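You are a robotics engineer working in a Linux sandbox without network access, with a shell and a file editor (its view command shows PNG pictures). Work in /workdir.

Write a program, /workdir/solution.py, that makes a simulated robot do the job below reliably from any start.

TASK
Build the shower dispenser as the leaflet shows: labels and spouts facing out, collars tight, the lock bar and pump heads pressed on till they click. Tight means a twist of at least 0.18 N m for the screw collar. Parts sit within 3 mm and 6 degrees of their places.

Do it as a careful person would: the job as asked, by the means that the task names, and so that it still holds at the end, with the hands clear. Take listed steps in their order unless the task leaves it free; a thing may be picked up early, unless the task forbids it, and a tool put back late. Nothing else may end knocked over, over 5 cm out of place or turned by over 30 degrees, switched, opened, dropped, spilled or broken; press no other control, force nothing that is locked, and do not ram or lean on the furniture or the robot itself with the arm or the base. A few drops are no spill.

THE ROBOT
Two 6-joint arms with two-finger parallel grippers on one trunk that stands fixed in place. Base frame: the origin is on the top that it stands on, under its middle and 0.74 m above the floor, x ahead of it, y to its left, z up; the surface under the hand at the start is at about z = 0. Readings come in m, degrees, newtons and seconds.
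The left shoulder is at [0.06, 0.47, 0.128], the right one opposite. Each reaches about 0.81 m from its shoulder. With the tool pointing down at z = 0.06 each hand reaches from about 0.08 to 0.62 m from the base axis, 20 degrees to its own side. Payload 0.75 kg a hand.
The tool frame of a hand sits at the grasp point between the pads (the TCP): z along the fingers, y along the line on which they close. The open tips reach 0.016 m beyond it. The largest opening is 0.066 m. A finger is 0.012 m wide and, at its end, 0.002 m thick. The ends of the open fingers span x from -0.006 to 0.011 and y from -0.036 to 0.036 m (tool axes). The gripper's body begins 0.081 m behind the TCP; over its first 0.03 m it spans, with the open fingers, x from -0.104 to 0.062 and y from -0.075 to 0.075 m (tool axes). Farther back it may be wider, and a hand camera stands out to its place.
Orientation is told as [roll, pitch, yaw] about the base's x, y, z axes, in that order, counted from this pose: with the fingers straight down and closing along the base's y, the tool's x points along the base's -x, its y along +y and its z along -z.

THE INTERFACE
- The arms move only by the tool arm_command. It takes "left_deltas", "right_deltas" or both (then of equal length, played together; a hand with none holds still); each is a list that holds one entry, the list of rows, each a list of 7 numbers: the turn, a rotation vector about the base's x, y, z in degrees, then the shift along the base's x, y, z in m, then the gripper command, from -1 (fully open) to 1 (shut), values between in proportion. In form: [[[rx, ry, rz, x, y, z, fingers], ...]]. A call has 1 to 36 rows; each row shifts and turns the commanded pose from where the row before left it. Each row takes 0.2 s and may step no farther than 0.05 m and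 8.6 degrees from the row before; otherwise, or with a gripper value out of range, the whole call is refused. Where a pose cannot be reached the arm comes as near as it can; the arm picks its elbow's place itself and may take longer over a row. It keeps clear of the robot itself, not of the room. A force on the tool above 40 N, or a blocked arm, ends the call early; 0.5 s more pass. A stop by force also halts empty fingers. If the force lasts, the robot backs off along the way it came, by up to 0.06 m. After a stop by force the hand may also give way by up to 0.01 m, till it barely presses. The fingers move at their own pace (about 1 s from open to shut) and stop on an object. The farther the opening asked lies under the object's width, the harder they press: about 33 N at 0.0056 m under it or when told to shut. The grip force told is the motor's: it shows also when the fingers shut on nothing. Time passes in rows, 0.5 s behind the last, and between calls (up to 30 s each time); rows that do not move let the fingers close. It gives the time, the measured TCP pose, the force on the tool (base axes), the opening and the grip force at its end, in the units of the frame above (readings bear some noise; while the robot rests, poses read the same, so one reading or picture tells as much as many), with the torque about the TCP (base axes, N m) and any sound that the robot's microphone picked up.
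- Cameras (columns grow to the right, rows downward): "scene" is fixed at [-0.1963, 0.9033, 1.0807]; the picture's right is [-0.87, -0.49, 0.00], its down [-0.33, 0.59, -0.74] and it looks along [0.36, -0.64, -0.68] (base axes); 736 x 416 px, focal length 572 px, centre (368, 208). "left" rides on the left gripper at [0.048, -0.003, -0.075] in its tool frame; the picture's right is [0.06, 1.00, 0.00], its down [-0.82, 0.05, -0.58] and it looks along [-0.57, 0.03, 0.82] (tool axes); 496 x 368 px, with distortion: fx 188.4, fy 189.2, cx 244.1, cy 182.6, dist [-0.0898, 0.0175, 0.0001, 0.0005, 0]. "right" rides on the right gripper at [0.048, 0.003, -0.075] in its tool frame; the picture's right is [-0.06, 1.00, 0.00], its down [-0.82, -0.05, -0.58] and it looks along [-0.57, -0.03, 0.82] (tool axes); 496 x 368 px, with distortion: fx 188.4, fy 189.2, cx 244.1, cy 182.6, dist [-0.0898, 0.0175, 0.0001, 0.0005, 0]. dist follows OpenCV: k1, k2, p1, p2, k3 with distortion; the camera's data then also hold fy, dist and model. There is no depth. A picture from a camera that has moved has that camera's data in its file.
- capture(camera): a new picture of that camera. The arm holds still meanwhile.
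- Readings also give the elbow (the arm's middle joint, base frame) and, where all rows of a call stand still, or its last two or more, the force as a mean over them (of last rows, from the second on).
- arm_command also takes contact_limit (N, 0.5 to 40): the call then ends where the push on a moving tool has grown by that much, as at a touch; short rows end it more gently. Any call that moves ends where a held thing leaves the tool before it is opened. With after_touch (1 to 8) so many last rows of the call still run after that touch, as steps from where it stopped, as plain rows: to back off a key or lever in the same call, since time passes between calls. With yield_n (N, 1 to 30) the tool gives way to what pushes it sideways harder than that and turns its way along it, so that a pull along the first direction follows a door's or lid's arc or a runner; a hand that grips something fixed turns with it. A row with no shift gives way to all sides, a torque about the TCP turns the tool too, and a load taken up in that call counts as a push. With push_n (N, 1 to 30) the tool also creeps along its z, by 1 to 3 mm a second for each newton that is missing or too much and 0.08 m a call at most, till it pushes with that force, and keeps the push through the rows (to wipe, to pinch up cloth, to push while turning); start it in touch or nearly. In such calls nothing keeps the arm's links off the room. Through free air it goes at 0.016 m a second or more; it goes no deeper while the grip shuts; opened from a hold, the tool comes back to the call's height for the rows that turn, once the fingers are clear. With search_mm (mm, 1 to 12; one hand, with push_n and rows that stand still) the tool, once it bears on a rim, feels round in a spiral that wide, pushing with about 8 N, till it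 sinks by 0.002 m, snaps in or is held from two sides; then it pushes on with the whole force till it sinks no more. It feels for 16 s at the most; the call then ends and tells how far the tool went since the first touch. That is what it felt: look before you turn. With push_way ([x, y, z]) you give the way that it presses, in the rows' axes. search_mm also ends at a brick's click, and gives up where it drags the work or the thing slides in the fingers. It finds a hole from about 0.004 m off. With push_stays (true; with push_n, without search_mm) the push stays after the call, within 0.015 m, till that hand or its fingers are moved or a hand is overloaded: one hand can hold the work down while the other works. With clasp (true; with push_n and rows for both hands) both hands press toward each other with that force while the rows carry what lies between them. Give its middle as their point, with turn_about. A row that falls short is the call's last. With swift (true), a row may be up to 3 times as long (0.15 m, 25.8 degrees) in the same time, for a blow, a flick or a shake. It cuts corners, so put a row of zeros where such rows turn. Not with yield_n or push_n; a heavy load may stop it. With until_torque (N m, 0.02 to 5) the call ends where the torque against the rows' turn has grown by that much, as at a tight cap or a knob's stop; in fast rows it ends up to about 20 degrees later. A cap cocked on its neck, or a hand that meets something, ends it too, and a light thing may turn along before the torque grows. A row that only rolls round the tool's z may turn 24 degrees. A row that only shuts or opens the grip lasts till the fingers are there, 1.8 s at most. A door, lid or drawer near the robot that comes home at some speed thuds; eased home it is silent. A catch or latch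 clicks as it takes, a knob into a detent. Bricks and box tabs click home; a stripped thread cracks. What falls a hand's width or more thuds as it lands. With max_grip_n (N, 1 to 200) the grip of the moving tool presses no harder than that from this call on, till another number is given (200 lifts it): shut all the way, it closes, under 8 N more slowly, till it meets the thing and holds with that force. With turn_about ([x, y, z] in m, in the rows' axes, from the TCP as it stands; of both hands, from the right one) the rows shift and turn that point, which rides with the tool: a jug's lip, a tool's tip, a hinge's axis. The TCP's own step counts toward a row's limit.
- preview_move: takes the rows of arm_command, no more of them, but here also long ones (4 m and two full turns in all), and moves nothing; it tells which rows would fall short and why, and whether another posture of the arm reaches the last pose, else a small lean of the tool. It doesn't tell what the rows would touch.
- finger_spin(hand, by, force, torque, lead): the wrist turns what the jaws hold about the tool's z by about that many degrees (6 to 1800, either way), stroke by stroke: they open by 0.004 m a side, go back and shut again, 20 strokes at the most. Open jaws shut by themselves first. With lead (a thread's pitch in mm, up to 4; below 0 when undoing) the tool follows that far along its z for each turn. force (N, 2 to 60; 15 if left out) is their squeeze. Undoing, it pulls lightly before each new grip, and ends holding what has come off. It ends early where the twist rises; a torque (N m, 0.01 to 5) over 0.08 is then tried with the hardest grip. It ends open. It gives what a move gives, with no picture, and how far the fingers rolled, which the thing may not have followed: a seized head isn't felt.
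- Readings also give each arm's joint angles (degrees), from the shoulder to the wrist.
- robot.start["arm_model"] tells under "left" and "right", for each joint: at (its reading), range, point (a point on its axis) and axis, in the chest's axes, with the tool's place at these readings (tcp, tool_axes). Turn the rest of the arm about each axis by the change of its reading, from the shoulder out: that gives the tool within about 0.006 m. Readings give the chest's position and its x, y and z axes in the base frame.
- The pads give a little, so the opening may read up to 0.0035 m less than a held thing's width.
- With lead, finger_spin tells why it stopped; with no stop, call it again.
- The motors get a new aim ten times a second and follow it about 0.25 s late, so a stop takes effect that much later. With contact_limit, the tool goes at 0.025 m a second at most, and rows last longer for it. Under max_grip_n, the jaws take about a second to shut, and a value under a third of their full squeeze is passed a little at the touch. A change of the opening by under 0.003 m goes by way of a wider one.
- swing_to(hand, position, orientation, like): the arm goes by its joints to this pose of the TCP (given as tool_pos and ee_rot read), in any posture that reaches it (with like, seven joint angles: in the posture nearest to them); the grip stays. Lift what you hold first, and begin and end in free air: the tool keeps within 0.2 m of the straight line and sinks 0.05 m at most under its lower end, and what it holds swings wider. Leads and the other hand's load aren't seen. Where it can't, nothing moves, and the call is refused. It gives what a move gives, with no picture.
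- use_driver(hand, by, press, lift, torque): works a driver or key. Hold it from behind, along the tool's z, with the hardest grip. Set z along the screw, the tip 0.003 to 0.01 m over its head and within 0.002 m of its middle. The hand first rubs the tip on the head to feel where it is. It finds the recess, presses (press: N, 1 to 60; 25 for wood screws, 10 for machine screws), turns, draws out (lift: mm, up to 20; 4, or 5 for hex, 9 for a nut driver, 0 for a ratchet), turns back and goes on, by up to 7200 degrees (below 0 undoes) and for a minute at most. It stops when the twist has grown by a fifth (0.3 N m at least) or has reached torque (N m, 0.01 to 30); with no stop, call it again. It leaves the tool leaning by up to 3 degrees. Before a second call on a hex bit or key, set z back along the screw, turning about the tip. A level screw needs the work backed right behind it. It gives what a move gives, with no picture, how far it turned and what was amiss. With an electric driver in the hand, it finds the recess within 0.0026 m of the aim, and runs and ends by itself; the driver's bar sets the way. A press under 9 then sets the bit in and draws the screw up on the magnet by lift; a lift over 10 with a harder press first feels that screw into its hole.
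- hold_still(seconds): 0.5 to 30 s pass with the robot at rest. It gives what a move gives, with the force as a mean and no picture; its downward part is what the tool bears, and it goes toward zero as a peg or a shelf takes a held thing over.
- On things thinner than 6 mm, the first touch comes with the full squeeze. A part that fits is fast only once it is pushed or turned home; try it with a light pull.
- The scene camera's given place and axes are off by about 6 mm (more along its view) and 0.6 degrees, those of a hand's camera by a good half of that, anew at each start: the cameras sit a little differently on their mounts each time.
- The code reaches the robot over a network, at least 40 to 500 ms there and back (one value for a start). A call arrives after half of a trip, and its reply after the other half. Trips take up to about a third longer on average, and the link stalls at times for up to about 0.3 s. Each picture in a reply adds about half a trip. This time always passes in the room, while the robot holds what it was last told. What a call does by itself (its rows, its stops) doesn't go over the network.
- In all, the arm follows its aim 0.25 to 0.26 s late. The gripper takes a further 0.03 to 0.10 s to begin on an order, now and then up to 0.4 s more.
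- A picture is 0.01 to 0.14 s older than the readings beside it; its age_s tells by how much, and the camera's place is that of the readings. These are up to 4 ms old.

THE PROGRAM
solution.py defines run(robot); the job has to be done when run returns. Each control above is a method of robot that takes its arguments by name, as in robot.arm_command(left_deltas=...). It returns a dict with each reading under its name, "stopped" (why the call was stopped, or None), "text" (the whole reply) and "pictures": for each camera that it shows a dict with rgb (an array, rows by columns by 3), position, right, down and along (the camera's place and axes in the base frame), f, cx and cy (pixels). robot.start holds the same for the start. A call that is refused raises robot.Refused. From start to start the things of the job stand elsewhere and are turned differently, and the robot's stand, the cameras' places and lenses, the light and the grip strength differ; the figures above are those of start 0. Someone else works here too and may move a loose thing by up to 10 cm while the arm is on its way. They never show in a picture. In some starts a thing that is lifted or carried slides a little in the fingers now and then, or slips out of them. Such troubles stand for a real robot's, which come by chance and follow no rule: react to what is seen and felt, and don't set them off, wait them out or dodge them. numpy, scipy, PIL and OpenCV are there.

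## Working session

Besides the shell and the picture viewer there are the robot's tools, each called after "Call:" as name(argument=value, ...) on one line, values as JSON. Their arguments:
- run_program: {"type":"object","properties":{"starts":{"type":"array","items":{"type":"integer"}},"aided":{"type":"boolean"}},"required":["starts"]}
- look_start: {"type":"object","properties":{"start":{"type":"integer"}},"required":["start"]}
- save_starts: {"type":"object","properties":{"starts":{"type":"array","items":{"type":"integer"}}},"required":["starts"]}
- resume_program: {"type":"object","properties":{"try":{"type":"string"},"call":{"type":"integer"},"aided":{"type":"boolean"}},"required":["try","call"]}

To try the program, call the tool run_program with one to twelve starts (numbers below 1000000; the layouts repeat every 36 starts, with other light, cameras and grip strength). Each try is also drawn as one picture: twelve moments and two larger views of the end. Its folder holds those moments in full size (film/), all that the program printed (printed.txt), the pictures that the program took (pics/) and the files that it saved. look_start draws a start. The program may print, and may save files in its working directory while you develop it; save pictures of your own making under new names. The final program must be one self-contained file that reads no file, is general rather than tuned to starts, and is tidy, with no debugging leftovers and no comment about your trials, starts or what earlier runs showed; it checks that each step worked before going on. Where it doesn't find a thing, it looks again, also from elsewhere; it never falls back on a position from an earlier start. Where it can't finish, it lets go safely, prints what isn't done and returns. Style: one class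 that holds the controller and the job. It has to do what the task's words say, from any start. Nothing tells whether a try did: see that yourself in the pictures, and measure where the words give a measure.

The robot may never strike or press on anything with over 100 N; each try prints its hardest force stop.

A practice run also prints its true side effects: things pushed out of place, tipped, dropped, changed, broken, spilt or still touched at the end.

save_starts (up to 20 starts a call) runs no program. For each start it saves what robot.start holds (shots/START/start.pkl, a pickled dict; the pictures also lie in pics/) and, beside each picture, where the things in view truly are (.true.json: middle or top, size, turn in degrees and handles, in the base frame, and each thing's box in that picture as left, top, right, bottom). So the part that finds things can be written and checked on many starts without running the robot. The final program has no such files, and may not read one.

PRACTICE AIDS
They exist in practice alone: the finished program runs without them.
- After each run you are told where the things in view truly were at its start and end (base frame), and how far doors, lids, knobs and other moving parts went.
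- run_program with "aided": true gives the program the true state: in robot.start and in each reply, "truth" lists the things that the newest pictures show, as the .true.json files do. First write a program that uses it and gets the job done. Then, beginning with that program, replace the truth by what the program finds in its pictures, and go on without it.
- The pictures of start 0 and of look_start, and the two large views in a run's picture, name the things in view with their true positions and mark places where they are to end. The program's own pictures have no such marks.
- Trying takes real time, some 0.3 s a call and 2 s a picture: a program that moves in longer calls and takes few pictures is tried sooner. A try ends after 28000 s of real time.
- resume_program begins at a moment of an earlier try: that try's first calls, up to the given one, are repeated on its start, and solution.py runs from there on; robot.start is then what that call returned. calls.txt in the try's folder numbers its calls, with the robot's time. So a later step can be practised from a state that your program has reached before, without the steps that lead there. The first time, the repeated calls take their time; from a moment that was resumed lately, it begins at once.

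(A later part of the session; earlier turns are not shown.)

```bash
cd /workdir/dev; sed -n 244,300p ../runs/032_start35/log.txt | cut -c1-170
```

```text
714 MOVE bar left 4.6 l-0 y90 z8.5 l-0 y90 z8.5 RELAY [235.  306.1  13.6] t 1197
719 sight/reach_for bar m0.17/75 [-0.2 -0.1  1. ] [ 1.2 -0.5 -0. ] T [0.41, 0.521, 0.003] y-97 t0 z0.0 0.3
719 SETBACK the bar is not where it was 1220.5
722 look_at seek
725 add bar [413.4 523.1  -0.9] -6 0 m0.98/109 T [0.41, 0.521, 0.003] y-97 t0 z0.0
725 MOVE bar left 4.9 l-0 y90 z8.5 l-0 y90 z8.5 RELAY [245.9 322.1  13.6] t 1229
728 sight/reach_for bar m0.88/74 [ 0.3 -0.1 -0.1] [ 0.6 -0.1  0.2] T [0.41, 0.521, 0.003] y-97 t0 z0.0 -0.7
730 sight/reach_for bar m0.81/73 [-0.1 -0.  -0.1] [ 0.3 -0.   0.2] T [0.41, 0.521, 0.003] y-97 t0 z0.0 -0.5
733 lower (0.7 10.4) (1.4 0.2) [ 0.8 -0.1  2.9]
736 shut 53.9 32.4
738 held bar m0.82/68 [-0.2 -0.1  0.2] [-0.1  0.1  0.3] T [0.409, 0.521, 0.032] y-97 t0 z0.028 28.8
741 held bar m0.82/68 [-0.  -0.1 -0.2] [ 0.3 -0.1 -0.1] T [0.24, 0.31, 0.06] y90 t0 z0.057 56.9
747 lower (1.1 14.9) (0.6 2.9) [-3.6  3.4 18.1]
751 sight/confirm bar m0.87/74 [-0.3 -0.1  0.3] [ 0.4 -0.5 -0.3] T [0.24, 0.32, 0.017] y91 t0 z0.014 13.4
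751 MOVE bar left 1.7 l-10 y90 z-2.0 l-10 y90 z-2.0  t 1278
753 sight/reach_for bar m0.84/89 [-0.  0.  0.] [ 0.  -0.2 -0.1] T [0.24, 0.32, 0.017] y91 t0 z0.014 13.2
755 sight/reach_for bar m0.78/86 [-0.  0. -0.] [0.3 0.  0.4] T [0.24, 0.32, 0.017] y91 t0 z0.014 13.6
758 lower (0.9 11.1) (0.3 0.6) [ 0.1 -0.5  1.3]
759 shut 53.0 33.1
761 held bar m0.82/80 [ 0.3 -0.1  0. ] [ 0.4 -0.2 -0.1] T [0.24, 0.319, 0.046] y90 t0 z0.043 42.7
762   # arm_command {'stopped': 'stopped in row 8 (left hand): the held thing left the tool'}
763 SETBACK the bar slipped out of the fingers 1296.3
766 look_at seek
768 add bar [249.  310.9   5.3] 1 5 m0.78/120 T [0.246, 0.314, 0.017] y91 t0 z0.014
768 MOVE bar left 5.2 l-0 y90 z8.5 l-0 y90 z8.5 RELAY [256.9 338.2  13.6] t 1303
771 sight/reach_for bar m0.63/68 [ 0.5 -0.3  0.1] [1.7 4.9 5.3] T [0.246, 0.314, 0.017] y91 t0 z0.014 10.6
774 sight/reach_for bar m0.82/71 [ 1.7 -2.  -0.3] [0.2 0.8 2.3] T [0.246, 0.314, 0.017] y91 t0 z0.014 12.9
778 lower (0.9 11.5) (0.1 -0.6) [-0.5  0.3  3. ]
779 shut 53.5 33.0
781 held bar m0.78/68 [-0.1 -0.7  0.2] [0.1 0.  0.4] T [0.245, 0.315, 0.049] y91 t0 z0.045 45.0
785 held bar m0.86/68 [-1.9  0.2 -0.2] [ 0.   0.6 -0.8] T [0.251, 0.33, 0.06] y-90 t3 z0.051 58.2
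792 lower (0.5 16.6) (0.5 3.7) [-4.2  1.8 16.9]
796 sight/confirm bar m0.89/73 [-0.4  0.1 -0.3] [ 0.2 -0.5 -0.1] T [0.251, 0.336, 0.017] y-90 t0 z0.014 13.6
796 MOVE bar left 2.1 l-10 y270 z-2.0 l-10 y90 z-2.0  t 1364
799 sight/reach_for bar m0.87/90 [ 0.5 -0.2  0. ] [-0.7  0.1  0.2] T [0.251, 0.336, 0.017] y-90 t0 z0.014 13.7
801 sight/reach_for bar m0.86/87 [0.1 0.  0.1] [-0.1  0.2  0. ] T [0.251, 0.336, 0.017] y-90 t0 z0.014 13.8
805 lower (0.6 11.3) (1.1 -0.6) [ 0.7 -0.9  2.2]
807 shut 51.9 32.8
809 held bar m0.83/78 [ 0.1 -0.  -0.1] [-0.   0.8 -0.2] T [0.251, 0.336, 0.047] y-90 t0 z0.043 43.4
812 held bar m0.82/79 [-0.1  0.   0. ] [0.  0.1 0.1] T [0.3, 0.039, 0.207] y-90 t0 z0.203 
812 sight/approach cradle m0.54/36 [-0. -0.  0.] [-0.8  0.8 -0.1]  -0.1
814 held bar m0.84/80 [-0.   0.1  0. ] [-0.   0.   0.1] T [0.299, -0.001, 0.202] y-90 t0 z0.199 198.6
821   # arm_command {'heard': 'snap'}
821 lower (0.7 27.8) (0.3 0.3) [ 4.3 -4.7  6.6]
821 feel bar True 0 (0.3 -0.7) [-0.1  0.3 -0.7]
825 sight/confirm bar m0.85/68 [ 0.2 -0.1  0.1] [-0.7  0.3 -0.3] T [0.3, 0.0, 0.137] y-90 t0 z0.134 133.2
825 MOVE head left 1.6 l-20 y24 z13.0 l-20 y24 z13.0  t 1409
830 sight/reach_for head m0.84/52 [ 0.  -0.  -1.6] [-0.   0.6  0.1] T [0.363, 0.028, 0.011] y-101 t0 z0.0 -0.2
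832 sight/reach_for head m0.77/54 [-0.  -0.   4.4] [-0.1 -0.1 -0.2] T [0.363, 0.028, 0.011] y-101 t0 z0.0 -0.3
835 lower (0.6 9.1) (0.5 -2.0) [-2.4  2.6  1.3]
839 shut 24.1 32.8
841 held head m0.76/40 [-0.6  0.3 -1.6] [0.1 0.3 0.4] T [0.363, 0.029, 0.038] y-101 t0 z0.027 27.6
844 held head m0.87/41 [-0.4  0.1 -0.7] [-0.1 -0.1  0.2] T [0.323, 0.088, 0.225] y-92 t1 z0.214 
844 sight/approach pump m0.81/63 [ 0.1 -0.6  0.5] [-1.2 -0.1 -0.5] T [0.299, 0.068, 0.106] y-65 t0 z0.024 148.5
846 held head m0.92/41 [-0.1 -0.  -0.2] [ 0.1 -0.1 -0.1] T [0.286, 0.068, 0.223] y-91 t1 z0.212 
855   # arm_command {'heard': 'snap'}
855 lower (0.4 19.2) (0.4 0.8) [1.2 1.9 9.8]
```

```bash
cd /workdir; cat src/a_geo.py; sed -n 1,166p src/b_shape.py
```

```text
"""Builds the shower dispenser: bottles, dip-tube pumps, collars, lock bar and pump heads.

Lengths are in metres and angles in radians. Poses are 4x4 matrices in the base frame.
"""
from functools import partial
from types import SimpleNamespace as Record

import cv2
import numpy as np
from scipy.sparse.csgraph import dijkstra
from scipy.spatial.distance import cdist
from scipy.spatial.transform import Rotation

DEG = np.pi / 180
UP = np.array([0.0, 0.0, 1.0])
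SIDE = {"left": 1, "right": -1}


# ---------------------------------------------------------------- geometry

def unit(v):
    v = np.asarray(v, float)
    return v / np.maximum(np.linalg.norm(v, axis=-1, keepdims=True), 1e-12)


def turn(axis, angle):
    """Rotation matrices about the x, y or z axis (0, 1, 2)."""
    angle = np.asarray(angle, float)
    i, j = (axis + 1) % 3, (axis + 2) % 3
    out = np.zeros(angle.shape + (3, 3))
    out[..., axis, axis] = 1
    out[..., i, i] = out[..., j, j] = np.cos(angle)
    out[..., j, i] = np.sin(angle)
    out[..., i, j] = -np.sin(angle)
    return out


def rotation(vector):
    return cv2.Rodrigues(np.asarray(vector, float))[0]


def rotvec(matrix):
    return Rotation.from_matrix(matrix).as_rotvec()


def frame(position=(0, 0, 0), axes=np.eye(3)):
    position, axes = np.asarray(position, float), np.asarray(axes, float)
    out = np.zeros(np.broadcast_shapes(position.shape[:-1], axes.shape[:-2]) + (4, 4))
    out[..., :3, :3], out[..., :3, 3], out[..., 3, 3] = axes, position, 1
    return out


def upright(position, yaw=0.0):
    return frame(position, turn(2, yaw))


def inverse(pose):
    axes = np.swapaxes(pose[..., :3, :3], -1, -2)
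    return frame(-(axes @ pose[..., :3, 3:])[..., 0], axes)


def carry(pose, points):
    """Points given in the frame of a pose, in the frame that the pose is given in."""
    return np.asarray(points, float) @ np.swapaxes(pose[..., :3, :3], -1, -2) + (
        pose[:3, 3] if pose.ndim == 2 else pose[..., None, :3, 3])


def nudged(pose, step):
    """A pose turned by step[:3] about its own origin and shifted by step[3:], in base axes."""
    return frame(pose[:3, 3] + step[3:], rotation(step[:3]) @ pose[:3, :3])


def step_between(start, end):
    return np.r_[rotvec(end[:3, :3] @ start[:3, :3].T), end[:3, 3] - start[:3, 3]]


def shifted(pose, shift):
    return frame(pose[..., :3, 3] + shift, pose[..., :3, :3])


def raised(pose, height):
    return shifted(pose, UP * height)


def yaw_of(pose):
    return np.arctan2(pose[1, 0], pose[0, 0])


def lean_of(pose):
    return np.arccos(np.clip(pose[2, 2], -1, 1))


def wrapped(angle, period=2 * np.pi):
    return (angle + period / 2) % period - period / 2


def apart(a, b):
    """Horizontal distance between two poses."""
    return float(np.linalg.norm(a[:2, 3] - b[:2, 3]))


# -------------------------------------------------------------- kinematics

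SHOULDER = {hand: np.array([0.06, 0.47 * side, 0.128]) for hand, side in SIDE.items()}
UPPER_ARM, UPPER_BEND, FOREARM, HAND = 0.30594, 11.31 * DEG, 0.3, 0.2
JOINT_LOW = np.array([-165, -95, 27, -165, 14, -168]) * DEG
JOINT_HIGH = np.array([165, 66, 170, 165, 121, 168]) * DEG
MIRROR = {hand: np.array([-side, 1, 1, -side, 1, -side]) for hand, side in SIDE.items()}
TOOL_DOWN = np.diag([-1.0, 1.0, -1.0])
WRIST_TO_TOOL = turn(1, 90 * DEG)
CAMERA_MOUNT = {
    "left": frame((0.0478, -0.0029, -0.076), rotation(np.array([-28.0, -26.47, 83.63]) * DEG)),
    "right": frame((0.048, 0.0027, -0.076), rotation(np.array([-26.83, -28.53, 90.22]) * DEG)),
}


def tool_at(position, yaw=0.0, lean=0.0):
    """Tool pose: fingers down, leant about their closing line (camera side down), then turned."""
    return frame(position, turn(2, yaw) @ turn(1, -np.asarray(lean)) @ TOOL_DOWN)


def arm_chain(hand, joints):
    """Elbow, wrist and tool pose for joint angles of shape (..., 6)."""
    heading, shoulder, elbow, twist, bend, roll = np.moveaxis(np.asarray(joints, float), -1, 0)
    base = turn(2, heading)
    elbow_at = SHOULDER[hand] + UPPER_ARM * (base @ turn(1, shoulder + UPPER_BEND))[..., 2]
    forearm = base @ turn(1, shoulder + elbow - 90 * DEG)
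    wrist_at = elbow_at + FOREARM * forearm[..., 0]
    axes = forearm @ turn(0, twist) @ turn(1, bend) @ turn(0, roll) @ WRIST_TO_TOOL
    return elbow_at, wrist_at, frame(wrist_at + HAND * axes[..., 2], axes)


def tool_pose(hand, joints):
    return arm_chain(hand, joints)[2]


def joints_for(hand, pose):
    """Joint angles for tool poses; poses beyond reach give a stretched, out-of-range elbow."""
    reach = pose[..., :3, 3] - HAND * pose[..., :3, 2] - SHOULDER[hand]
    heading = np.arctan2(reach[..., 1], reach[..., 0])
    span = np.linalg.norm(reach, axis=-1)
    at_shoulder = np.arccos(np.clip((UPPER_ARM ** 2 + span ** 2 - FOREARM ** 2) / (2 * UPPER_ARM * span), -1, 1))
    at_elbow = np.arccos(np.clip((UPPER_ARM ** 2 + FOREARM ** 2 - span ** 2) / (2 * UPPER_ARM * FOREARM), -1, 1))
    shoulder = np.arccos(reach[..., 2] / span) - at_shoulder - UPPER_BEND
    elbow = np.pi - at_elbow + UPPER_BEND
    forearm = turn(2, heading) @ turn(1, shoulder + elbow - 90 * DEG)
    wrist = np.swapaxes(forearm, -1, -2) @ pose[..., :3, :3] @ WRIST_TO_TOOL.T
    twist = np.arctan2(wrist[..., 1, 0], -wrist[..., 2, 0])
    bend = np.arccos(np.clip(wrist[..., 0, 0], -1, 1))
    roll = np.arctan2(wrist[..., 0, 1], wrist[..., 0, 2])
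    return np.stack([heading, shoulder, elbow, twist, bend, roll], -1)


def joint_margin(joints):
    return np.minimum(joints - JOINT_LOW, JOINT_HIGH - joints).min(-1)


def joint_slack(hand, joints):
    """By how much the joints' aim must lead them before they move down, and before they move up."""
    elbow, wrist, tool = arm_chain(hand, joints)
    load = 0.6 * wrist + 0.4 * tool[..., :3, 3]
    high = np.broadcast_to([0.17, -0.05, -0.05, 0.17, 0.27, 0.15], np.shape(joints))
    low = -np.array(high)
    low[..., 1] = -3.7 * np.linalg.norm((load - SHOULDER[hand])[..., :2], axis=-1)
    low[..., 2] = -0.25 - 2.7 * np.linalg.norm((load - elbow)[..., :2], axis=-1)
    return low * DEG, high * DEG


def spaced(hand, corners, shift, angle):
    """Joint angles along straight lines between corners, in steps that move the tool no more than this."""
    dense = np.vstack([np.linspace(a, b, 24, endpoint=False) for a, b in zip(corners, corners[1:])] + [corners[-1]])
    poses = tool_pose(hand, dense)
    turns = np.linalg.norm(rotvec(poses[1:, :3, :3] @ np.swapaxes(poses[:-1, :3, :3], 1, 2)), axis=1)
    shifts = np.linalg.norm(np.diff(poses[:, :3, 3], axis=0), axis=1)
    length = np.r_[0, np.cumsum(np.maximum(shifts / shift, turns / angle) + 1e-9)]
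    marks = np.linspace(0, length[-1], int(np.ceil(length[-1])) + 1)
    return np.stack([np.interp(marks, length, column) for column in dense.T], -1)


# ------------------------------------------------------------------ shapes
# An edge sample is: point, direction, outward normal, radius of the rod that it is the
# silhouette of, and contrast (1: lighter inside, -1: darker inside, 0: either).
# A solid is: centre, half sizes, and 1 for a cylinder about z or 0 for a box.

def samples(points, direction, outward, radius, contrast):
    count = len(points)
    return np.c_[points, np.broadcast_to(direction, (count, 3)), np.broadcast_to(outward, (count, 3)),
                 np.broadcast_to(radius, count), np.full(count, contrast)]


def between(a, b, count):
    a, b = np.asarray(a, float), np.asarray(b, float)
    return a + np.multiply.outer((np.arange(count) + 0.5) / count, b - a)


def circle(z, radius, count, x=0.0, y=0.0, arc=(0, 2 * np.pi)):
    angle = between(*arc, count)
    return np.c_[x + radius * np.cos(angle), y + radius * np.sin(angle), np.full(count, z)]


def lattice(xs, ys, zs):
    return np.stack(np.meshgrid(xs, ys, zs, indexing="ij"), -1).reshape(-1, 3).astype(float)


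def line(a, b, count, outward=(0, 0, 0), contrast=0):
    return samples(between(a, b, count), unit(np.subtract(b, a)), outward, 0, contrast)


def ring(z, radius, count, contrast=0, x=0.0, y=0.0, arc=(0, 2 * np.pi)):
    outward = circle(0, 1, count, arc=arc)
    return samples(circle(z, radius, count, x, y, arc), np.cross(UP, outward), outward, 0, contrast)


def rod(a, b, radius, count, contrast=0):
    return np.vstack([samples(between(a, b, count), unit(np.subtract(b, a)), (0, 0, 0), side * radius, contrast)
                      for side in (-1, 1)])


def torus(z, radius, thickness, count, arc):
    """The outline of a rounded rim."""
    return samples(circle(z, radius - thickness, count, arc=arc), np.cross(UP, circle(0, 1, count, arc=arc)), (0, 0, 0), thickness, 0)


def rectangle(x, y, z, along_x, along_y, contrast=0, shift=0.0):
    return np.vstack(
        [line((-x, shift + k * y, z), (x, shift + k * y, z), along_x, (0, k, 0), contrast) for k in (-1, 1)]
        + [line((k * x, shift - y, z), (k * x, shift + y, z), along_y, (k, 0, 0), contrast) for k in (-1, 1)])


def block(half_x, half_y, bottom, top, x=0.0, y=0.0):
    return [x, y, (bottom + top) / 2, half_x, half_y, (top - bottom) / 2, 0]


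def cylinder(radius, bottom, top, x=0.0, y=0.0):
    return [x, y, (bottom + top) / 2, radius, radius, (top - bottom) / 2, 1]


def shape(edges, solids, probes=(), core=None, period=0.0, yaws=1, cell=0.005, places=400):
    """probes: (points, colour, weight) that a search tests, at so many yaws, on a grid of this cell;
    core: probes that hold at any yaw, and pick so many places; period: the span of the yaws."""
    solids = np.array(solids, float).reshape(-1, 7)
    hulls = [solid[:3] + solid[3:6] * (np.r_[circle(-1, 1.08, 8), circle(1, 1.08, 8)] if solid[6]
                                       else lattice([-1, 1], [-1, 1], [-1, 1])) for solid in solids]
    return Record(edges=np.vstack([np.zeros((0, 11)), *edges]), solids=solids, hulls=hulls, probes=probes, core=core,
                  period=period, yaws=yaws, cell=cell, places=places)


BAY_PITCH, POST_Y, POST_TOP, PIN_TOP, CRADLE_FLOOR, CRADLE_RIM = 0.068, 0.12, 0.1335, 0.149, 0.007, 0.045


def cradle_shape():
    edges = [rectangle(0.0396, 0.1347, 0.007, 8, 24)]
    solids = [block(0.0396, 0.1347, 0, 0.007)]
    for k in (-1, 1):
        edges += [line((k * 0.0307, -0.1, CRADLE_RIM), (k * 0.0307, 0.1, CRADLE_RIM), 20, (k, 0, 0), 1),
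                  line((k * 0.0272, -0.1, CRADLE_RIM), (k * 0.0272, 0.1, CRADLE_RIM), 20, (-k, 0, 0), 1),
                  line((-0.025, k * 0.0951, CRADLE_RIM), (0.025, k * 0.0951, CRADLE_RIM), 8, (0, -k, 0), 1),
                  rectangle(0.025, 0.0069, CRADLE_RIM, 8, 0, 1, k * 0.034),
                  line((-0.0116, k * 0.1566, 0.0036), (0.0116, k * 0.1566, 0.0036), 4, (0, k, 0)),
                  rectangle(0.0116, 0.009, 0.0036, 0, 3, 0, k * 0.147),
                  rod((0, k * POST_Y, 0.05), (0, k * POST_Y, POST_TOP), 0.0069, 10),
                  ring(POST_TOP, 0.0069, 10, 1, y=k * POST_Y),
                  rod((0, k * POST_Y, 0.1355), (0, k * POST_Y, 0.146), 0.003, 3)]
        solids += [block(0.00175, 0.1026, 0, CRADLE_RIM, x=k * 0.02895),
                   block(0.0307, 0.00375, 0, CRADLE_RIM, y=k * 0.09885),
                   block(0.0307, 0.0069, 0, CRADLE_RIM, y=k * 0.034),
                   cylinder(0.0069, 0, POST_TOP, y=k * POST_Y), cylinder(0.003, POST_TOP, PIN_TOP, y=k * POST_Y)]
    probes = [(lattice([-0.03, 0, 0.03], np.linspace(-0.125, 0.125, 7), [0.007]), "plain", 1),
              (np.r_[lattice([-0.058, 0.058], np.linspace(-0.13, 0.13, 7), [0.007]),
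                     lattice([-0.028, 0.028], [-0.15, 0.15], [0.007])], "table", 1)]
    return shape(edges, solids, probes, [(circle(0.007, 0.015, 3), "plain", 1)], np.pi, 45, 0.006, 1500)


BOTTLE_TOP, BOTTLE_HALF, NECK_RADIUS = 0.141, 0.0248, 0.0128
RACK_TOP, RACK_PITCH, TUBE_END, PUMP_TOP = 0.136, 0.06, -0.125, 0.04
COLLAR_RADIUS, COLLAR_TOP, HEAD_TOP, BAR_THICKNESS = 0.017, 0.0184, 0.022, 0.006
REST_LENGTH, REST_TOP = 0.204, 0.014
THREAD_START, THREAD_LENGTH, THREAD_PITCH, HEAD_SEAT = -0.005, 0.006, 0.003, 0.027


def bottle_shape(colour):
    """Origin: the middle of its foot. The label is on its -x face."""
    inner = BOTTLE_HALF - 0.005
    edges = [rod((x, y, 0.01), (x, y, 0.118), 0.005, 10) for x in (-inner, inner) for y in (-inner, inner)]
    edges += [ring(BOTTLE_TOP, 0.0102, 16, -1), rod((0, 0, 0.127), (0, 0, 0.139), NECK_RADIUS, 2)]
    for k in (-1, 1):
        edges += [line((-inner, k * BOTTLE_HALF, z), (inner, k * BOTTLE_HALF, z), 5, (0, k, 0)) for z in (0.0027, 0.1217)]
        edges += [line((k * BOTTLE_HALF, -inner, z), (k * BOTTLE_HALF, inner, z), 5, (k, 0, 0)) for z in (0.0027, 0.1217)]
    solids = [block(BOTTLE_HALF, inner, 0.0027, 0.1217), block(inner, BOTTLE_HALF, 0.0027, 0.1217),
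              block(0.0232, 0.0232, 0, 0.1235), cylinder(NECK_RADIUS, 0.12, BOTTLE_TOP - 0.001)]
    corners = [-0.02, 0.02]
    probes = [(lattice(corners, corners, [0.12]), colour, 2), (lattice(corners, corners, [0.02, 0.07]), colour, 1),
              (circle(0.135, 0.008, 3), colour, 0.5), (circle(0.125, 0.048, 8), "not " + colour, 1)]
    return shape(edges, solids, probes, [(circle(0.12, 0.018, 5), colour, 2), (lattice([0], [0], [0.02, 0.07]), colour, 1)], np.pi / 2, 6)


def pump_shape(capped=False):
    """Origin: the underside of its flange. capped: as it looks under its tight collar."""
    edges = [rod((0, 0, 0.008), (0, 0, 0.02), 0.0069, 4), ring(0.021, 0.0068, 14),
             rod((0, 0, 0.025), (0, 0, 0.038), 0.0038, 3), ring(PUMP_TOP, 0.0027, 8)]
    solids = [cylinder(0.0067, 0, 0.0208), cylinder(0.0038, 0, PUMP_TOP - 0.0005), cylinder(0.0133, 0, 0.003),
              cylinder(0.0084, -0.026, 0), cylinder(0.0031, TUBE_END, 0)]
    if capped:
        edges += [ring(0.0065, 0.0073, 14, 1), ring(0.0065, 0.0172, 20)]
        solids += [cylinder(0.017, -0.011, 0.0065)]
    else:
        edges += [ring(0.003, 0.0133, 20), ring(0, 0.0133, 16, 1), rod((0, 0, -0.004), (0, 0, -0.024), 0.0084, 3, 1),
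                  rod((0, 0, -0.04), (0, 0, -0.12), 0.0031, 8, 1), ring(TUBE_END, 0.0031, 8, 1)]
    probes = [(np.r_[circle(0.003, 0.009, 6), between((0, 0, 0.01), (0, 0, 0.04), 3)], "pale", 1),
              (circle(0.003, 0.02, 8), "not pale", 1)]
    return shape(edges, solids, probes, probes, cell=0.003, places=3000)


def rack_shape():
    edges = [rectangle(0.02, 0.095, RACK_TOP, 4, 16)]
    edges += [line((x, y, 0.005), (x, y, 0.13), 6) for x in (-0.02, 0.02) for y in (-0.095, 0.095)]
    solids = [block(0.02, 0.095, RACK_TOP - 0.008, RACK_TOP)] + [block(0.02, 0.00475, 0, RACK_TOP, y=y) for y in (-0.09025, 0.09025)]
    probes = [(lattice([-0.014, 0.014], [-0.088, -0.03, 0.03, 0.088], [RACK_TOP]), "wood", 2),
              (lattice([-0.012, 0.012], [-0.09, 0.09], [0.02, 0.07]), "wood", 1),
              (lattice([-0.04, 0.04], [-0.06, 0, 0.06], [RACK_TOP]), "not wood", 1)]
    return shape(edges, solids, probes, [(circle(RACK_TOP, 0.018, 6), "wood", 1), (circle(RACK_TOP, 0.006, 3), "pale", 1)], np.pi, 45, 0.004, 400)


def collar_shape():
    edges = [ring(COLLAR_TOP, COLLAR_RADIUS, 30), ring(COLLAR_TOP, 0.0076, 14), ring(0.0011, COLLAR_RADIUS, 30, -1),
             rod((0, 0, 0.003), (0, 0, 0.016), COLLAR_RADIUS, 3, -1)]
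    probes = [(circle(0.014, 0.0125, 8), "dark", 1), (circle(0.009, 0.028, 12), "not dark", 1)]
    return shape(edges, [cylinder(COLLAR_RADIUS, 0.0011, COLLAR_TOP)], probes, probes, cell=0.004, places=6000)


def head_shape():
    """Origin: the middle of its underside. The spout points along -x."""
    edges = [torus(0.0193, 0.0126, 0.0016, 32, (-2.75, 2.75)), rod((0, 0, 0.002), (0, 0, 0.015), 0.0109, 3),
             ring(0.0003, 0.0109, 20), rod((-0.014, 0, 0.018), (-0.036, 0, 0.018), 0.0032, 9),
             line((-0.0371, -0.002, 0.0188), (-0.0371, 0.002, 0.0188), 2, (-1, 0, 0))]
    solids = [cylinder(0.0109, 0, 0.019), cylinder(0.012, 0.0183, 0.0203), cylinder(0.009, 0.019, HEAD_TOP),
              block(0.0135, 0.0024, 0.0156, 0.0204, x=-0.0235)]
    probes = [(np.r_[circle(0.018, 0.007, 6), [(0, 0, 0.006)]], "pale", 1),
              (between((-0.016, 0, 0.018), (-0.036, 0, 0.018), 4), "pale", 0.6),
              (np.r_[circle(0.012, 0.023, 8, arc=(-2.4, 2.4)), lattice([-0.03], [-0.012, 0.012], [0.018])], "table", 1)]
    return shape(edges, solids, probes, [(circle(0.018, 0.007, 4), "pale", 1), (circle(0.012, 0.023, 6), "table", 1)], 2 * np.pi, 24, 0.004, 800)
```

```bash
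cd /workdir; sed -n 199,260p src/b_shape.py; sed -n 1,94p src/c_vis.py; cat dev/mk.py
```

```text
              for (x, _, _), (_, _, z) in zip(between(foot, top, 8) - (0.004, 0, 0), between(foot, top, 8) + 0.012 * UP)]
    face = between(foot, top, 12)
    probes = [(shifted(frame(face[[0, 3, 7]])[:, None], between(-1.1 * half, 1.1 * half, 5))[..., :3, 3].reshape(-1, 3), "pale", 1),
              (lattice([-0.12], np.linspace(-0.2, 0.2, 7), [0]), "table", 1),
              (np.r_[face[:2] + 1.12 * half, face[:2] - 1.12 * half], "table", 0.7)]
    return shape(edges, solids, probes, [(circle(0.15, 0.03, 4), "pale", 1), (circle(0, 0.14, 4), "table", 0.5)], 75 * DEG, 15, 0.012, 2000)


def finger_shape(opening):
    """The outlines of the two fingers as their camera sees them, in the tool frame."""
    edges = []
    for k in (-1, 1):
        at = np.array([0, k * opening / 2, 0]) + FINGER_OUTLINE * (1, k, 1)
        edges += [line(at[0], at[1], 14, (0, 0, 1), -1), line(at[2], at[3], 14, (0, -k, 0), -1)]
    return shape(edges, [])


FINGER_OUTLINE = np.array([(7.5, 1.0, 17.4), (16.2, 17.0, -23.2), (-0.8, -0.5, 15.4), (-16.8, 3.8, -31.6)]) / 1000
FINGER_PARTS = [np.array(corners) / 1000 for corners in (
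    [(7.5, 0, 17.4), (-0.8, -0.5, 15.4), (7.5, 1.5, 17.4), (-0.8, 1.5, 15.4),
     (19, 4.8, -38), (19, 23, -38), (-23.7, 5.7, -52), (-23.7, 23, -52)],
    [(24, 5, -42), (24, 24, -42), (-23.7, 5.7, -52), (-23.7, 24, -52),
     (21, 6, -73), (21, 24, -73), (-18, 6, -73), (-18, 24, -73)])]


# ------------------------------------------------------------------ solids

def gather(things):
    """The solids of some things, with the poses that take base points into each one's frame."""
    poses = [thing.pose @ frame(thing.shape.solids[:, :3]) for thing in things]
    solids = np.vstack([np.zeros((0, 7))] + [thing.shape.solids for thing in things])
    return Record(into=inverse(np.concatenate([np.zeros((0, 4, 4))] + poses)),
                  half=solids[:, None, 3:6], round=solids[:, None, 6] > 0)


def distance_to(solids, points):
    """Signed distance from each point to the nearest solid."""
    local = carry(solids.into, points)
    over = np.abs(local) - solids.half
    radial = np.hypot(local[..., 0], local[..., 1]) - solids.half[..., 0]
    over[..., 0] = np.where(solids.round, radial, over[..., 0])
    over[..., 1] = np.where(solids.round, -1, over[..., 1])
    outside = np.maximum(over, 0)
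    gap = np.sqrt(np.einsum("snk,snk->sn", outside, outside))
    gap += np.minimum(np.maximum(np.maximum(over[..., 0], over[..., 1]), over[..., 2]), 0)
    return gap.min(0, initial=1.0)


def hidden_by(solids, eye, points, skin=0.0004):
    """Which points a solid hides from the eye."""
    start = carry(solids.into, eye[None])
    way = carry(solids.into, points) - start
    way[np.abs(way) < 1e-9] = 1e-9
    half = solids.half - skin
    a, b = (-half - start) / way, (half - start) / way
    enter, leave = np.minimum(a, b).max(-1), np.maximum(a, b).min(-1)
    square, mixed = (way[..., :2] ** 2).sum(-1), (way[..., :2] * start[..., :2]).sum(-1)
    root = np.sqrt(np.maximum(mixed ** 2 - square * ((start[..., :2] ** 2).sum(-1) - half[..., 0] ** 2), 0))
    enter = np.where(solids.round, np.maximum(enter, (-mixed - root) / square), enter)
    leave = np.where(solids.round, np.minimum(leave, (-mixed + root) / square), leave)
    return ((enter < leave) & (enter < 1) & (leave > 0)).any(0)


# ---------------------------------------------------------------- pictures

def project(view, points):
    local = (points - view.pose[:3, 3]) @ view.pose[:3, :3]
    depth = np.maximum(local[..., 2], 1e-3)
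    x, y = local[..., 0] / depth, local[..., 1] / depth
    square = np.minimum(x * x + y * y, 6)
    k1, k2, p1, p2 = view.dist[:4]
    gain = 1 + square * (k1 + k2 * square) + 2 * (p1 * y + p2 * x)
    return np.stack([(x * gain + p2 * square) * view.focal[0] + view.centre[0],
                     (y * gain + p1 * square) * view.focal[1] + view.centre[1]], -1)


def read_map(image, pixels):
    """Values of a one-channel map at pixels; its border row stands for all that lies outside."""
    rows, columns = image.shape
    return image[np.clip(pixels[..., 1] + 0.5, 0, rows - 1).astype(np.intp),
                 np.clip(pixels[..., 0] + 0.5, 0, columns - 1).astype(np.intp)]


def paint_hull(view, mask, corners):
    """Marks what a convex body covers in a picture."""
    local = (corners - view.pose[:3, 3]) @ view.pose[:3, :3]
    if (local[:, 2] < 0.003).all():
        return
    if (local[:, 2] < 0.003).any():
        local = between(np.repeat(local, len(local), 0), np.tile(local, (len(local), 1)), 12).reshape(-1, 3)
        local = local[local[:, 2] > 0.003]
    if len(local) < 3:
        return
    hull = cv2.convexHull((local[:, :2] / local[:, 2:]).astype(np.float32))[:, 0]
    rim = np.swapaxes(between(hull, np.roll(hull, -1, 0), 16), 0, 1).reshape(-1, 2)
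    pixels = project(view, carry(view.pose, np.c_[rim, np.ones(len(rim))]))
    cv2.fillPoly(mask, [np.clip(pixels, -5000, 5000).round().astype(np.int32)], 1)


def finger_mask(view):
    """Pixels that the fingers or the picture's border spoil."""
    mask = np.zeros(view.image.shape[:2], np.uint8)
    for side in (-1, 1):
        for corners in FINGER_PARTS:
            paint_hull(view, mask, carry(view.tool, corners * (1, side, 1) + (0, side * view.opening / 2, 0)))
    mask = cv2.dilate(mask, np.ones((5, 5)))
    mask[:3] = mask[-12:] = mask[:, :3] = mask[:, -3:] = 1
    return mask


def cover_mask(view, things):
    """Pixels that the fingers or some known things take up."""
    mask = np.zeros_like(view.mask)
    for thing in things:
        for corners in thing.shape.hulls:
            paint_hull(view, mask, carry(thing.pose, corners))
    return cv2.dilate(mask, np.ones((5, 5))) | view.mask


def log_colours(image):
    return np.log(cv2.GaussianBlur(image.astype(np.float32), (0, 0), 0.8) + 10)


def table_colour(image):
    """Log colour of the bluish table, from the part of a picture above the fingers."""
    colours = log_colours(image)[:135:2, 40:-40:2].reshape(-1, 3)
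    warmth = colours[:, 0] - colours[:, 2]
    return np.median(colours[warmth < np.quantile(warmth, 0.5)], 0)


def ramp(value, low, high):
    return np.clip((value - low) / (high - low), 0, 1)


def colour_maps(image, table):
    """How well each pixel (0 to 255) fits each colour of the job, judged against the table's."""
    red, green, blue = np.moveaxis(log_colours(image) - table.astype(np.float32), -1, 0)
    warmth, greenness = red - blue, green - (red + blue) / 2
    bluish = ramp(warmth, 0.19, 0.09)
    is_green = ramp(greenness, 0.1, 0.2) * ramp(warmth, 0.4, 0.3)
    plain = (1 - bluish) * ramp(warmth, 0.68, 0.55) * (1 - is_green)
    on_table = bluish * (1 - is_green)
    light = green - np.median(green[on_table > 0.5]) if (on_table > 0.5).any() else green
    dark = ramp(light, -0.3, -0.55)
    shine = ramp(light, 0.3, 0.5) * ramp(warmth, 0.68, 0.55) * (1 - is_green)
    maps = dict(table=on_table * (1 - shine), plain=np.maximum(plain, shine), green=is_green, dark=dark * (1 - is_green),
                pale=np.maximum(plain * ramp(light, -0.6, -0.3), shine),
                wood=ramp(warmth, 0.55, 0.68) * ramp(warmth, 1.45, 1.2), orange=ramp(warmth, 0.7, 1.1))
    return {name: (255 * one).astype(np.uint8) for name, one in maps.items()}


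def edge_points(edges, pose, eye):
    """Edge samples in the base frame as seen from the eye: points, directions, outward normals."""
    points, along, outward = carry(pose, edges[:, :3]), edges[:, 3:6] @ pose[:3, :3].T, edges[:, 6:9] @ pose[:3, :3].T
    radius = edges[:, 9:10]
import glob,sys
s=''.join(open(f).read() for f in sorted(glob.glob('/workdir/src/[a-z]_*.py')))
for f in sys.argv[1:]: s+='\n\n'+open(f).read()
open('/workdir/solution.py','w').write(s);compile(s,'solution.py','exec');print(len(s.splitlines()),'lines')
```

```bash
cd /workdir; python3 dev/mk.py dev/dbg.py
```

```text
1976 lines
```

Call:
run_program(starts=[31,32,33,59,43,51,46,65], aided=true)

```text
start 31: the program ran to its end; ended at 1753 s after 933 calls; force stops 0; side effects: none; picture: runs/033_start31/film.png
truly, at the start (base frame, m): orange dispenser bottle middle [0.382, 0.255, 0.071], turned -138.0 degrees; dip tube pump middle [0.345, -0.23, 0.094], turned -90.0 degrees; white dispenser bottle middle [0.361, 0.023, 0.071], turned 140.0 degrees; dip tube pump middle [0.345, -0.29, 0.094], turned -90.0 degrees; green dispenser bottle middle [0.083, 0.301, 0.071], turned -111.0 degrees; dip tube pump middle [0.345, -0.35, 0.094], turned -90.0 degrees; screw collar middle [0.441, -0.095, 0.009], turned 42.0 degrees; pump head middle [0.403, -0.208, 0.011], turned 108.0 degrees; screw collar middle [0.149, 0.096, 0.009], turned -1.0 degrees; pump head middle [0.56, -0.276, 0.011], turned 121.0 degrees; screw collar middle [0.111, -0.2, 0.009], turned -61.0 degrees; pump head middle [0.258, -0.32, 0.011], turned -155.0 degrees; lock bar middle [0.153, 0.188, 0.011], turned -172.0 degrees; leaflet middle [0.584, 0.022, 0.133], turned -89.0 degrees
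truly, at the end (base frame, m): orange dispenser bottle middle [0.25, 0.068, 0.079], turned -92.0 degrees; white dispenser bottle middle [0.25, 0.001, 0.079], turned -90.0 degrees; dip tube pump middle [0.249, 0.001, 0.106], turned -61.0 degrees; green dispenser bottle middle [0.25, -0.068, 0.079], turned -93.0 degrees; dip tube pump middle [0.25, -0.068, 0.106], turned -64.0 degrees; screw collar middle [0.25, 0.001, 0.146], turned 55.0 degrees; pump head middle [0.237, 0.068, 0.186], turned -89.0 degrees; screw collar middle [0.25, 0.068, 0.146], turned 57.0 degrees; pump head middle [0.237, 0.002, 0.186], turned -93.0 degrees; screw collar middle [0.25, -0.068, 0.146], turned -102.0 degrees; pump head middle [0.238, -0.068, 0.187], turned -92.0 degrees; lock bar middle [0.25, 0.0, 0.137], turned -90.0 degrees
Setback: no hand can look there
Setback: the bar is not where it was
Setback: the bar sits badly in the fingers
Setback: no hand can look there
Setback: the bar is not where it was
The dispenser is built.

start 32: the program ran to its end; ended at 1193 s after 756 calls; force stops 0; side effects: none; picture: runs/033_start32/film.png
truly, at the start (base frame, m): orange dispenser bottle middle [0.447, 0.158, 0.071], turned -146.0 degrees; dip tube pump middle [0.395, -0.23, 0.094], turned -90.0 degrees; white dispenser bottle middle [0.514, 0.408, 0.071], turned -143.0 degrees; dip tube pump middle [0.395, -0.29, 0.094], turned -90.0 degrees; green dispenser bottle middle [0.399, 0.007, 0.071], turned -79.0 degrees; dip tube pump middle [0.395, -0.35, 0.094], turned -90.0 degrees; screw collar middle [0.225, 0.077, 0.009], turned 129.0 degrees; pump head middle [0.227, -0.43, 0.011], turned -135.0 degrees; screw collar middle [0.488, -0.065,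 0.009], turned 123.0 degrees; pump head middle [0.197, -0.284, 0.011], turned -168.0 degrees; screw collar middle [0.162, 0.04, 0.009], turned -39.0 degrees; pump head middle [0.402, -0.114, 0.011], turned 131.0 degrees; lock bar middle [0.262, 0.43, 0.011], turned 121.0 degrees; leaflet middle [0.639, -0.015, 0.133], turned -89.0 degrees
truly, at the end (base frame, m): orange dispenser bottle middle [0.3, 0.068, 0.079], turned -93.0 degrees; white dispenser bottle middle [0.3, 0.0, 0.079], turned -93.0 degrees; dip tube pump middle [0.3, 0.001, 0.106], turned -63.0 degrees; green dispenser bottle middle [0.301, -0.069, 0.079], turned -89.0 degrees; dip tube pump middle [0.301, -0.069, 0.106], turned -46.0 degrees; screw collar middle [0.3, 0.068, 0.146], turned -94.0 degrees; pump head middle [0.289, -0.069, 0.187], turned -90.0 degrees; screw collar middle [0.301, -0.069, 0.146], turned 126.0 degrees; pump head middle [0.288, 0.0, 0.186], turned -88.0 degrees; screw collar middle [0.3, 0.0, 0.146], turned -40.0 degrees; pump head middle [0.287, 0.068, 0.186], turned -88.0 degrees; lock bar middle [0.3, 0.0, 0.137], turned -90.0 degrees
The dispenser is built.

start 33: the program ran to its end; ended at 1870 s after 1026 calls; force stops 0; side effects: none; picture: runs/033_start33/film.png
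truly, at the start (base frame, m): orange dispenser bottle middle [0.454, -0.054, 0.071], turned -39.0 degrees; dip tube pump middle [0.395, -0.23, 0.094], turned -90.0 degrees; white dispenser bottle middle [0.134, 0.347, 0.071], turned -167.0 degrees; dip tube pump middle [0.395, -0.29, 0.094], turned -90.0 degrees; green dispenser bottle middle [0.15, -0.036, 0.071], turned -134.0 degrees; dip tube pump middle [0.395, -0.35, 0.094], turned -90.0 degrees; screw collar middle [0.193, 0.056, 0.009], turned -161.0 degrees; pump head middle [0.203, -0.107, 0.011], turned 72.0 degrees; screw collar middle [0.389, 0.042, 0.009], turned -16.0 degrees; pump head middle [0.233, -0.46, 0.011], turned -72.0 degrees; screw collar middle [0.428, -0.415, 0.009], turned 114.0 degrees; pump head middle [0.366, -0.487, 0.011], turned 52.0 degrees; lock bar middle [0.295, 0.502, 0.003], turned -8.0 degrees; leaflet middle [0.651, -0.035, 0.133], turned -88.0 degrees
truly, at the end (base frame, m): orange dispenser bottle middle [0.3, 0.068, 0.079], turned -92.0 degrees; dip tube pump middle [0.299, 0.068, 0.106], turned -36.0 degrees; white dispenser bottle middle [0.3, 0.0, 0.079], turned -92.0 degrees; dip tube pump middle [0.3, 0.001, 0.106], turned -58.0 degrees; green dispenser bottle middle [0.301, -0.067, 0.079], turned -92.0 degrees; dip tube pump middle [0.301, -0.067, 0.106], turned -50.0 degrees; screw collar middle [0.3, 0.068, 0.146], turned -104.0 degrees; pump head middle [0.287, 0.068, 0.186], turned -92.0 degrees; screw collar middle [0.3, 0.0, 0.146], turned 145.0 degrees; pump head middle [0.287, 0.001, 0.187], turned -91.0 degrees; screw collar middle [0.301, -0.067, 0.146], turned 81.0 degrees; pump head middle [0.288, -0.067, 0.186], turned -90.0 degrees; lock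 bar middle [0.3, 0.0, 0.137], turned 90.0 degrees
The dispenser is built.

start 59: the program ran to its end; ended at 1230 s after 717 calls; force stops 0; side effects: none; picture: runs/033_start59/film.png
truly, at the start (base frame, m): orange dispenser bottle middle [0.272, 0.094, 0.071], turned -106.0 degrees; dip tube pump middle [0.345, -0.38, 0.094], turned -90.0 degrees; white dispenser bottle middle [0.114, 0.123, 0.071], turned -132.0 degrees; dip tube pump middle [0.345, -0.44, 0.094], turned -90.0 degrees; green dispenser bottle middle [0.338, -0.114, 0.071], turned -37.0 degrees; dip tube pump middle [0.345, -0.5, 0.094], turned -90.0 degrees; screw collar middle [0.168, -0.39, 0.009], turned -169.0 degrees; pump head middle [0.287, -0.429, 0.011], turned 139.0 degrees; screw collar middle [0.468, -0.515, 0.009], turned 72.0 degrees; pump head middle [0.375, -0.586, 0.011], turned 138.0 degrees; screw collar middle [0.411, -0.316, 0.009], turned -6.0 degrees; pump head middle [0.33, -0.239, 0.011], turned -175.0 degrees; lock bar middle [0.16, 0.244, 0.012], turned 7.0 degrees; leaflet middle [0.576, -0.135, 0.133], turned -85.0 degrees
truly, at the end (base frame, m): orange dispenser bottle middle [0.251, -0.082, 0.079], turned -92.0 degrees; dip tube pump middle [0.251, -0.082, 0.106], turned -46.0 degrees; white dispenser bottle middle [0.25, -0.15, 0.079], turned -93.0 degrees; dip tube pump middle [0.249, -0.15, 0.106], turned -34.0 degrees; green dispenser bottle middle [0.25, -0.218, 0.079], turned -92.0 degrees; dip tube pump middle [0.25, -0.217, 0.106], turned -30.0 degrees; screw collar middle [0.25, -0.15, 0.146], turned 165.0 degrees; pump head middle [0.237, -0.151, 0.187], turned -89.0 degrees; screw collar middle [0.25, -0.218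, 0.146], turned 107.0 degrees; pump head middle [0.238, -0.217, 0.186], turned -91.0 degrees; screw collar middle [0.251, -0.082, 0.146], turned 51.0 degrees; pump head middle [0.238, -0.083, 0.186], turned -88.0 degrees; lock bar middle [0.25, -0.15, 0.137], turned 90.0 degrees
The dispenser is built.

start 43: the program ran to its end; ended at 1615 s after 970 calls; force stops 0; side effects: none; picture: runs/033_start43/film.png
truly, at the start (base frame, m): orange dispenser bottle middle [0.104, 0.172, 0.071], turned 83.0 degrees; dip tube pump middle [0.395, -0.28, 0.094], turned -90.0 degrees; white dispenser bottle middle [0.28, 0.136, 0.071], turned -8.0 degrees; dip tube pump middle [0.395, -0.34, 0.094], turned -90.0 degrees; green dispenser bottle middle [0.151, 0.003, 0.071], turned 174.0 degrees; dip tube pump middle [0.395, -0.4, 0.094], turned -90.0 degrees; screw collar middle [0.387, 0.042, 0.009], turned 147.0 degrees; pump head middle [0.072, -0.32, 0.011], turned -138.0 degrees; screw collar middle [0.151, -0.216, 0.009], turned -135.0 degrees; pump head middle [0.219, -0.35, 0.011], turned -96.0 degrees; screw collar middle [0.29, -0.534, 0.009], turned 14.0 degrees; pump head middle [0.29, -0.385, 0.011], turned 157.0 degrees; lock bar middle [0.25, 0.371, 0.017], turned -95.0 degrees; leaflet middle [0.635, 0.087, 0.133], turned -83.0 degrees
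truly, at the end (base frame, m): orange dispenser bottle middle [0.3, 0.018, 0.079], turned -92.0 degrees; white dispenser bottle middle [0.301, -0.049, 0.079], turned -91.0 degrees; dip tube pump middle [0.302, -0.049, 0.106], turned -43.0 degrees; green dispenser bottle middle [0.301, -0.118, 0.079], turned -91.0 degrees; dip tube pump middle [0.301, -0.119, 0.106], turned -45.0 degrees; screw collar middle [0.3, 0.018, 0.146], turned -56.0 degrees; pump head middle [0.288, 0.018, 0.186], turned -92.0 degrees; screw collar middle [0.301, -0.049, 0.146], turned -162.0 degrees; pump head middle [0.289, -0.049, 0.186], turned -91.0 degrees; screw collar middle [0.301, -0.118, 0.146], turned 66.0 degrees; pump head middle [0.289, -0.119, 0.186], turned -89.0 degrees; lock bar middle [0.3, -0.05, 0.137], turned -90.0 degrees
Setback: no hand can look there
Setback: the bar is not where it was
Setback: the bar is not where it was
Setback: no hand can look there
Setback: the head is not where it was
Setback: the head does not go into its place
Setback: no hand can look there
Setback: the head is not where it was
The dispenser is built.

start 51: the program ran to its end; ended at 1252 s after 802 calls; force stops 0; side effects: none; picture: runs/033_start51/film.png
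truly, at the start (base frame, m): orange dispenser bottle middle [0.351, 0.359, 0.071], turned 3.0 degrees; dip tube pump middle [0.395, -0.33, 0.094], turned -90.0 degrees; white dispenser bottle middle [0.404, 0.278, 0.071], turned -21.0 degrees; dip tube pump middle [0.395, -0.39, 0.094], turned -90.0 degrees; green dispenser bottle middle [0.431, 0.068, 0.071], turned 95.0 degrees; dip tube pump middle [0.395, -0.45, 0.094], turned -90.0 degrees; pump head middle [0.495, -0.388, 0.011], turned -30.0 degrees; screw collar middle [0.178, -0.18, 0.009], turned -55.0 degrees; pump head middle [0.096, -0.3, 0.011], turned 119.0 degrees; screw collar middle [0.421, -0.191, 0.009], turned -42.0 degrees; pump head middle [0.473, -0.268, 0.011], turned -2.0 degrees; lock bar middle [0.165, 0.046, 0.011], turned -126.0 degrees; leaflet middle [0.657, -0.222, 0.133], turned -88.0 degrees
truly, at the end (base frame, m): orange dispenser bottle middle [0.301, -0.032, 0.079], turned -92.0 degrees; white dispenser bottle middle [0.3, -0.1, 0.079], turned -93.0 degrees; green dispenser bottle middle [0.3, -0.168, 0.079], turned -93.0 degrees; dip tube pump middle [0.301, -0.168, 0.106], turned -22.0 degrees; screw collar middle [0.3, -0.168, 0.146], turned 33.0 degrees; pump head middle [0.288, -0.168, 0.187], turned -88.0 degrees; screw collar middle [0.301, -0.032, 0.146], turned -83.0 degrees; pump head middle [0.287, -0.1, 0.186], turned -92.0 degrees; screw collar middle [0.3, -0.1, 0.146], turned -42.0 degrees; pump head middle [0.288, -0.031, 0.186], turned -92.0 degrees; lock bar middle [0.3, -0.1, 0.137], turned -90.0 degrees
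Setback: the spout does not face out
The dispenser is built.

start 46: the program crashed; ended at 534 s after 251 calls; force stops 0; side effects: none; picture: runs/033_start46/film.png
truly, at the start (base frame, m): orange dispenser bottle middle [0.43, 0.123, 0.071], turned -145.0 degrees; dip tube pump middle [0.395, -0.23, 0.094], turned -90.0 degrees; white dispenser bottle middle [0.088, 0.147, 0.071], turned 179.0 degrees; dip tube pump middle [0.395, -0.29, 0.094], turned -90.0 degrees; green dispenser bottle middle [0.137, -0.006, 0.071], turned -157.0 degrees; dip tube pump middle [0.395, -0.35, 0.094], turned -90.0 degrees; screw collar middle [0.216, -0.055, 0.009], turned -73.0 degrees; pump head middle [0.425, -0.041, 0.011], turned 75.0 degrees; screw collar middle [0.199, -0.373, 0.009], turned -20.0 degrees; pump head middle [0.314, -0.211, 0.011], turned 161.0 degrees; screw collar middle [0.126, -0.191, 0.009], turned -61.0 degrees; pump head middle [0.379, -0.128, 0.011], turned 180.0 degrees; lock bar middle [0.167, 0.317, 0.006], turned -19.0 degrees; leaflet middle [0.604, 0.034, 0.133], turned -84.0 degrees
truly, at the end (base frame, m): orange dispenser bottle middle [0.3, 0.067, 0.079], turned -89.0 degrees; dip tube pump middle [0.395, -0.23, 0.094], turned -90.0 degrees; white dispenser bottle middle [0.3, -0.001, 0.079], turned -90.0 degrees; dip tube pump middle [0.395, -0.29, 0.094], turned -90.0 degrees; green dispenser bottle middle [0.061, -0.092, 0.025], turned 97.0 degrees; dip tube pump middle [0.395, -0.35, 0.094], turned -90.0 degrees; screw collar middle [0.216, -0.055, 0.009], turned -73.0 degrees; pump head middle [0.425, -0.041, 0.011], turned 75.0 degrees; screw collar middle [0.199, -0.373, 0.009], turned -20.0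 degrees; pump head middle [0.314, -0.211, 0.011], turned 161.0 degrees; screw collar middle [0.126, -0.191, 0.009], turned -61.0 degrees; pump head middle [0.379, -0.128, 0.011], turned 180.0 degrees; lock bar middle [0.167, 0.317, 0.006], turned -19.0 degrees
Setback: the green slipped out of the fingers
Setback: the green was not found
Traceback (most recent call last):
  File "solution.py", line 1959, in traced
    try: step()
         ~~~~^^
  File "solution.py", line 1752, in fit_bottle
    bottle = self.install(bay, bay)
  File "solution.py", line 1736, in install
    self.seek(kind)
    ~~~~~~~~~^^^^^^
  File "solution.py", line 1400, in seek
    raise Setback(f"the {kind} was not found")
<run_path>.Setback: the green was not found

During handling of the above exception, another exception occurred:

Traceback (most recent call last):
  File "solution.py", line 1975, in run
    B=Dev(robot);B.build();B.save('end');B.robot.capture(camera='scene')
                 ~~~~~~~^^
  File "solution.py", line 1872, in build
    while steps and self.insist(steps[0][1]):
                    ~~~~~~~~~~~^^^^^^^^^^^^^
  File "solution.py", line 1964, in insist
    return super().insist(traced,*a)
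           ~~~~~~~~~~~~~~^^^^^^^^^^^
  File "solution.py", line 1858, in insist
    step()
    ~~~~^^
  File "solution.py", line 1962, in traced
    if s.nf>=2 or s.reading['clock']>2400: s.save('end');raise RuntimeError('dev abort')
                                                         ^^^^^^^^^^^^^^^^^^^^^^^^^^^^^^^
RuntimeError: dev abort

start 65: the program ran to its end; ended at 1947 s after 1102 calls; force stops 0; side effects: none; picture: runs/033_start65/film.png
truly, at the start (base frame, m): orange dispenser bottle middle [0.112, 0.155, 0.071], turned 27.0 degrees; dip tube pump middle [0.395, -0.13, 0.094], turned -90.0 degrees; white dispenser bottle middle [0.426, 0.42, 0.071], turned -91.0 degrees; dip tube pump middle [0.395, -0.19, 0.094], turned -90.0 degrees; green dispenser bottle middle [0.47, 0.093, 0.071], turned -175.0 degrees; dip tube pump middle [0.395, -0.25, 0.094], turned -90.0 degrees; screw collar middle [0.122, 0.038, 0.009], turned 136.0 degrees; pump head middle [0.518, -0.174, 0.011], turned -27.0 degrees; screw collar middle [0.474, -0.269, 0.009], turned 116.0 degrees; pump head middle [0.504, -0.011, 0.011], turned -132.0 degrees; screw collar middle [0.117, -0.078, 0.009], turned -66.0 degrees; pump head middle [0.337, -0.143, 0.011], turned -1.0 degrees; lock bar middle [0.359, 0.305, 0.011], turned 163.0 degrees; leaflet middle [0.653, 0.113, 0.133], turned -87.0 degrees
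truly, at the end (base frame, m): orange dispenser bottle middle [0.3, 0.168, 0.079], turned -93.0 degrees; white dispenser bottle middle [0.3, 0.1, 0.079], turned -93.0 degrees; dip tube pump middle [0.3, 0.099, 0.106], turned -50.0 degrees; green dispenser bottle middle [0.3, 0.032, 0.079], turned -93.0 degrees; dip tube pump middle [0.3, 0.032, 0.106], turned -58.0 degrees; screw collar middle [0.3, 0.168, 0.146], turned 167.0 degrees; pump head middle [0.287, 0.099, 0.187], turned -88.0 degrees; screw collar middle [0.3, 0.032, 0.146], turned -90.0 degrees; pump head middle [0.287, 0.168, 0.186], turned -90.0 degrees; screw collar middle [0.3, 0.1, 0.146], turned -70.0 degrees; pump head middle [0.287, 0.032, 0.186], turned -88.0 degrees; lock bar middle [0.3, 0.1, 0.137], turned 90.0 degrees
Setback: the collar is not where it was
Setback: the head slid in the fingers
The dispenser is built.
```

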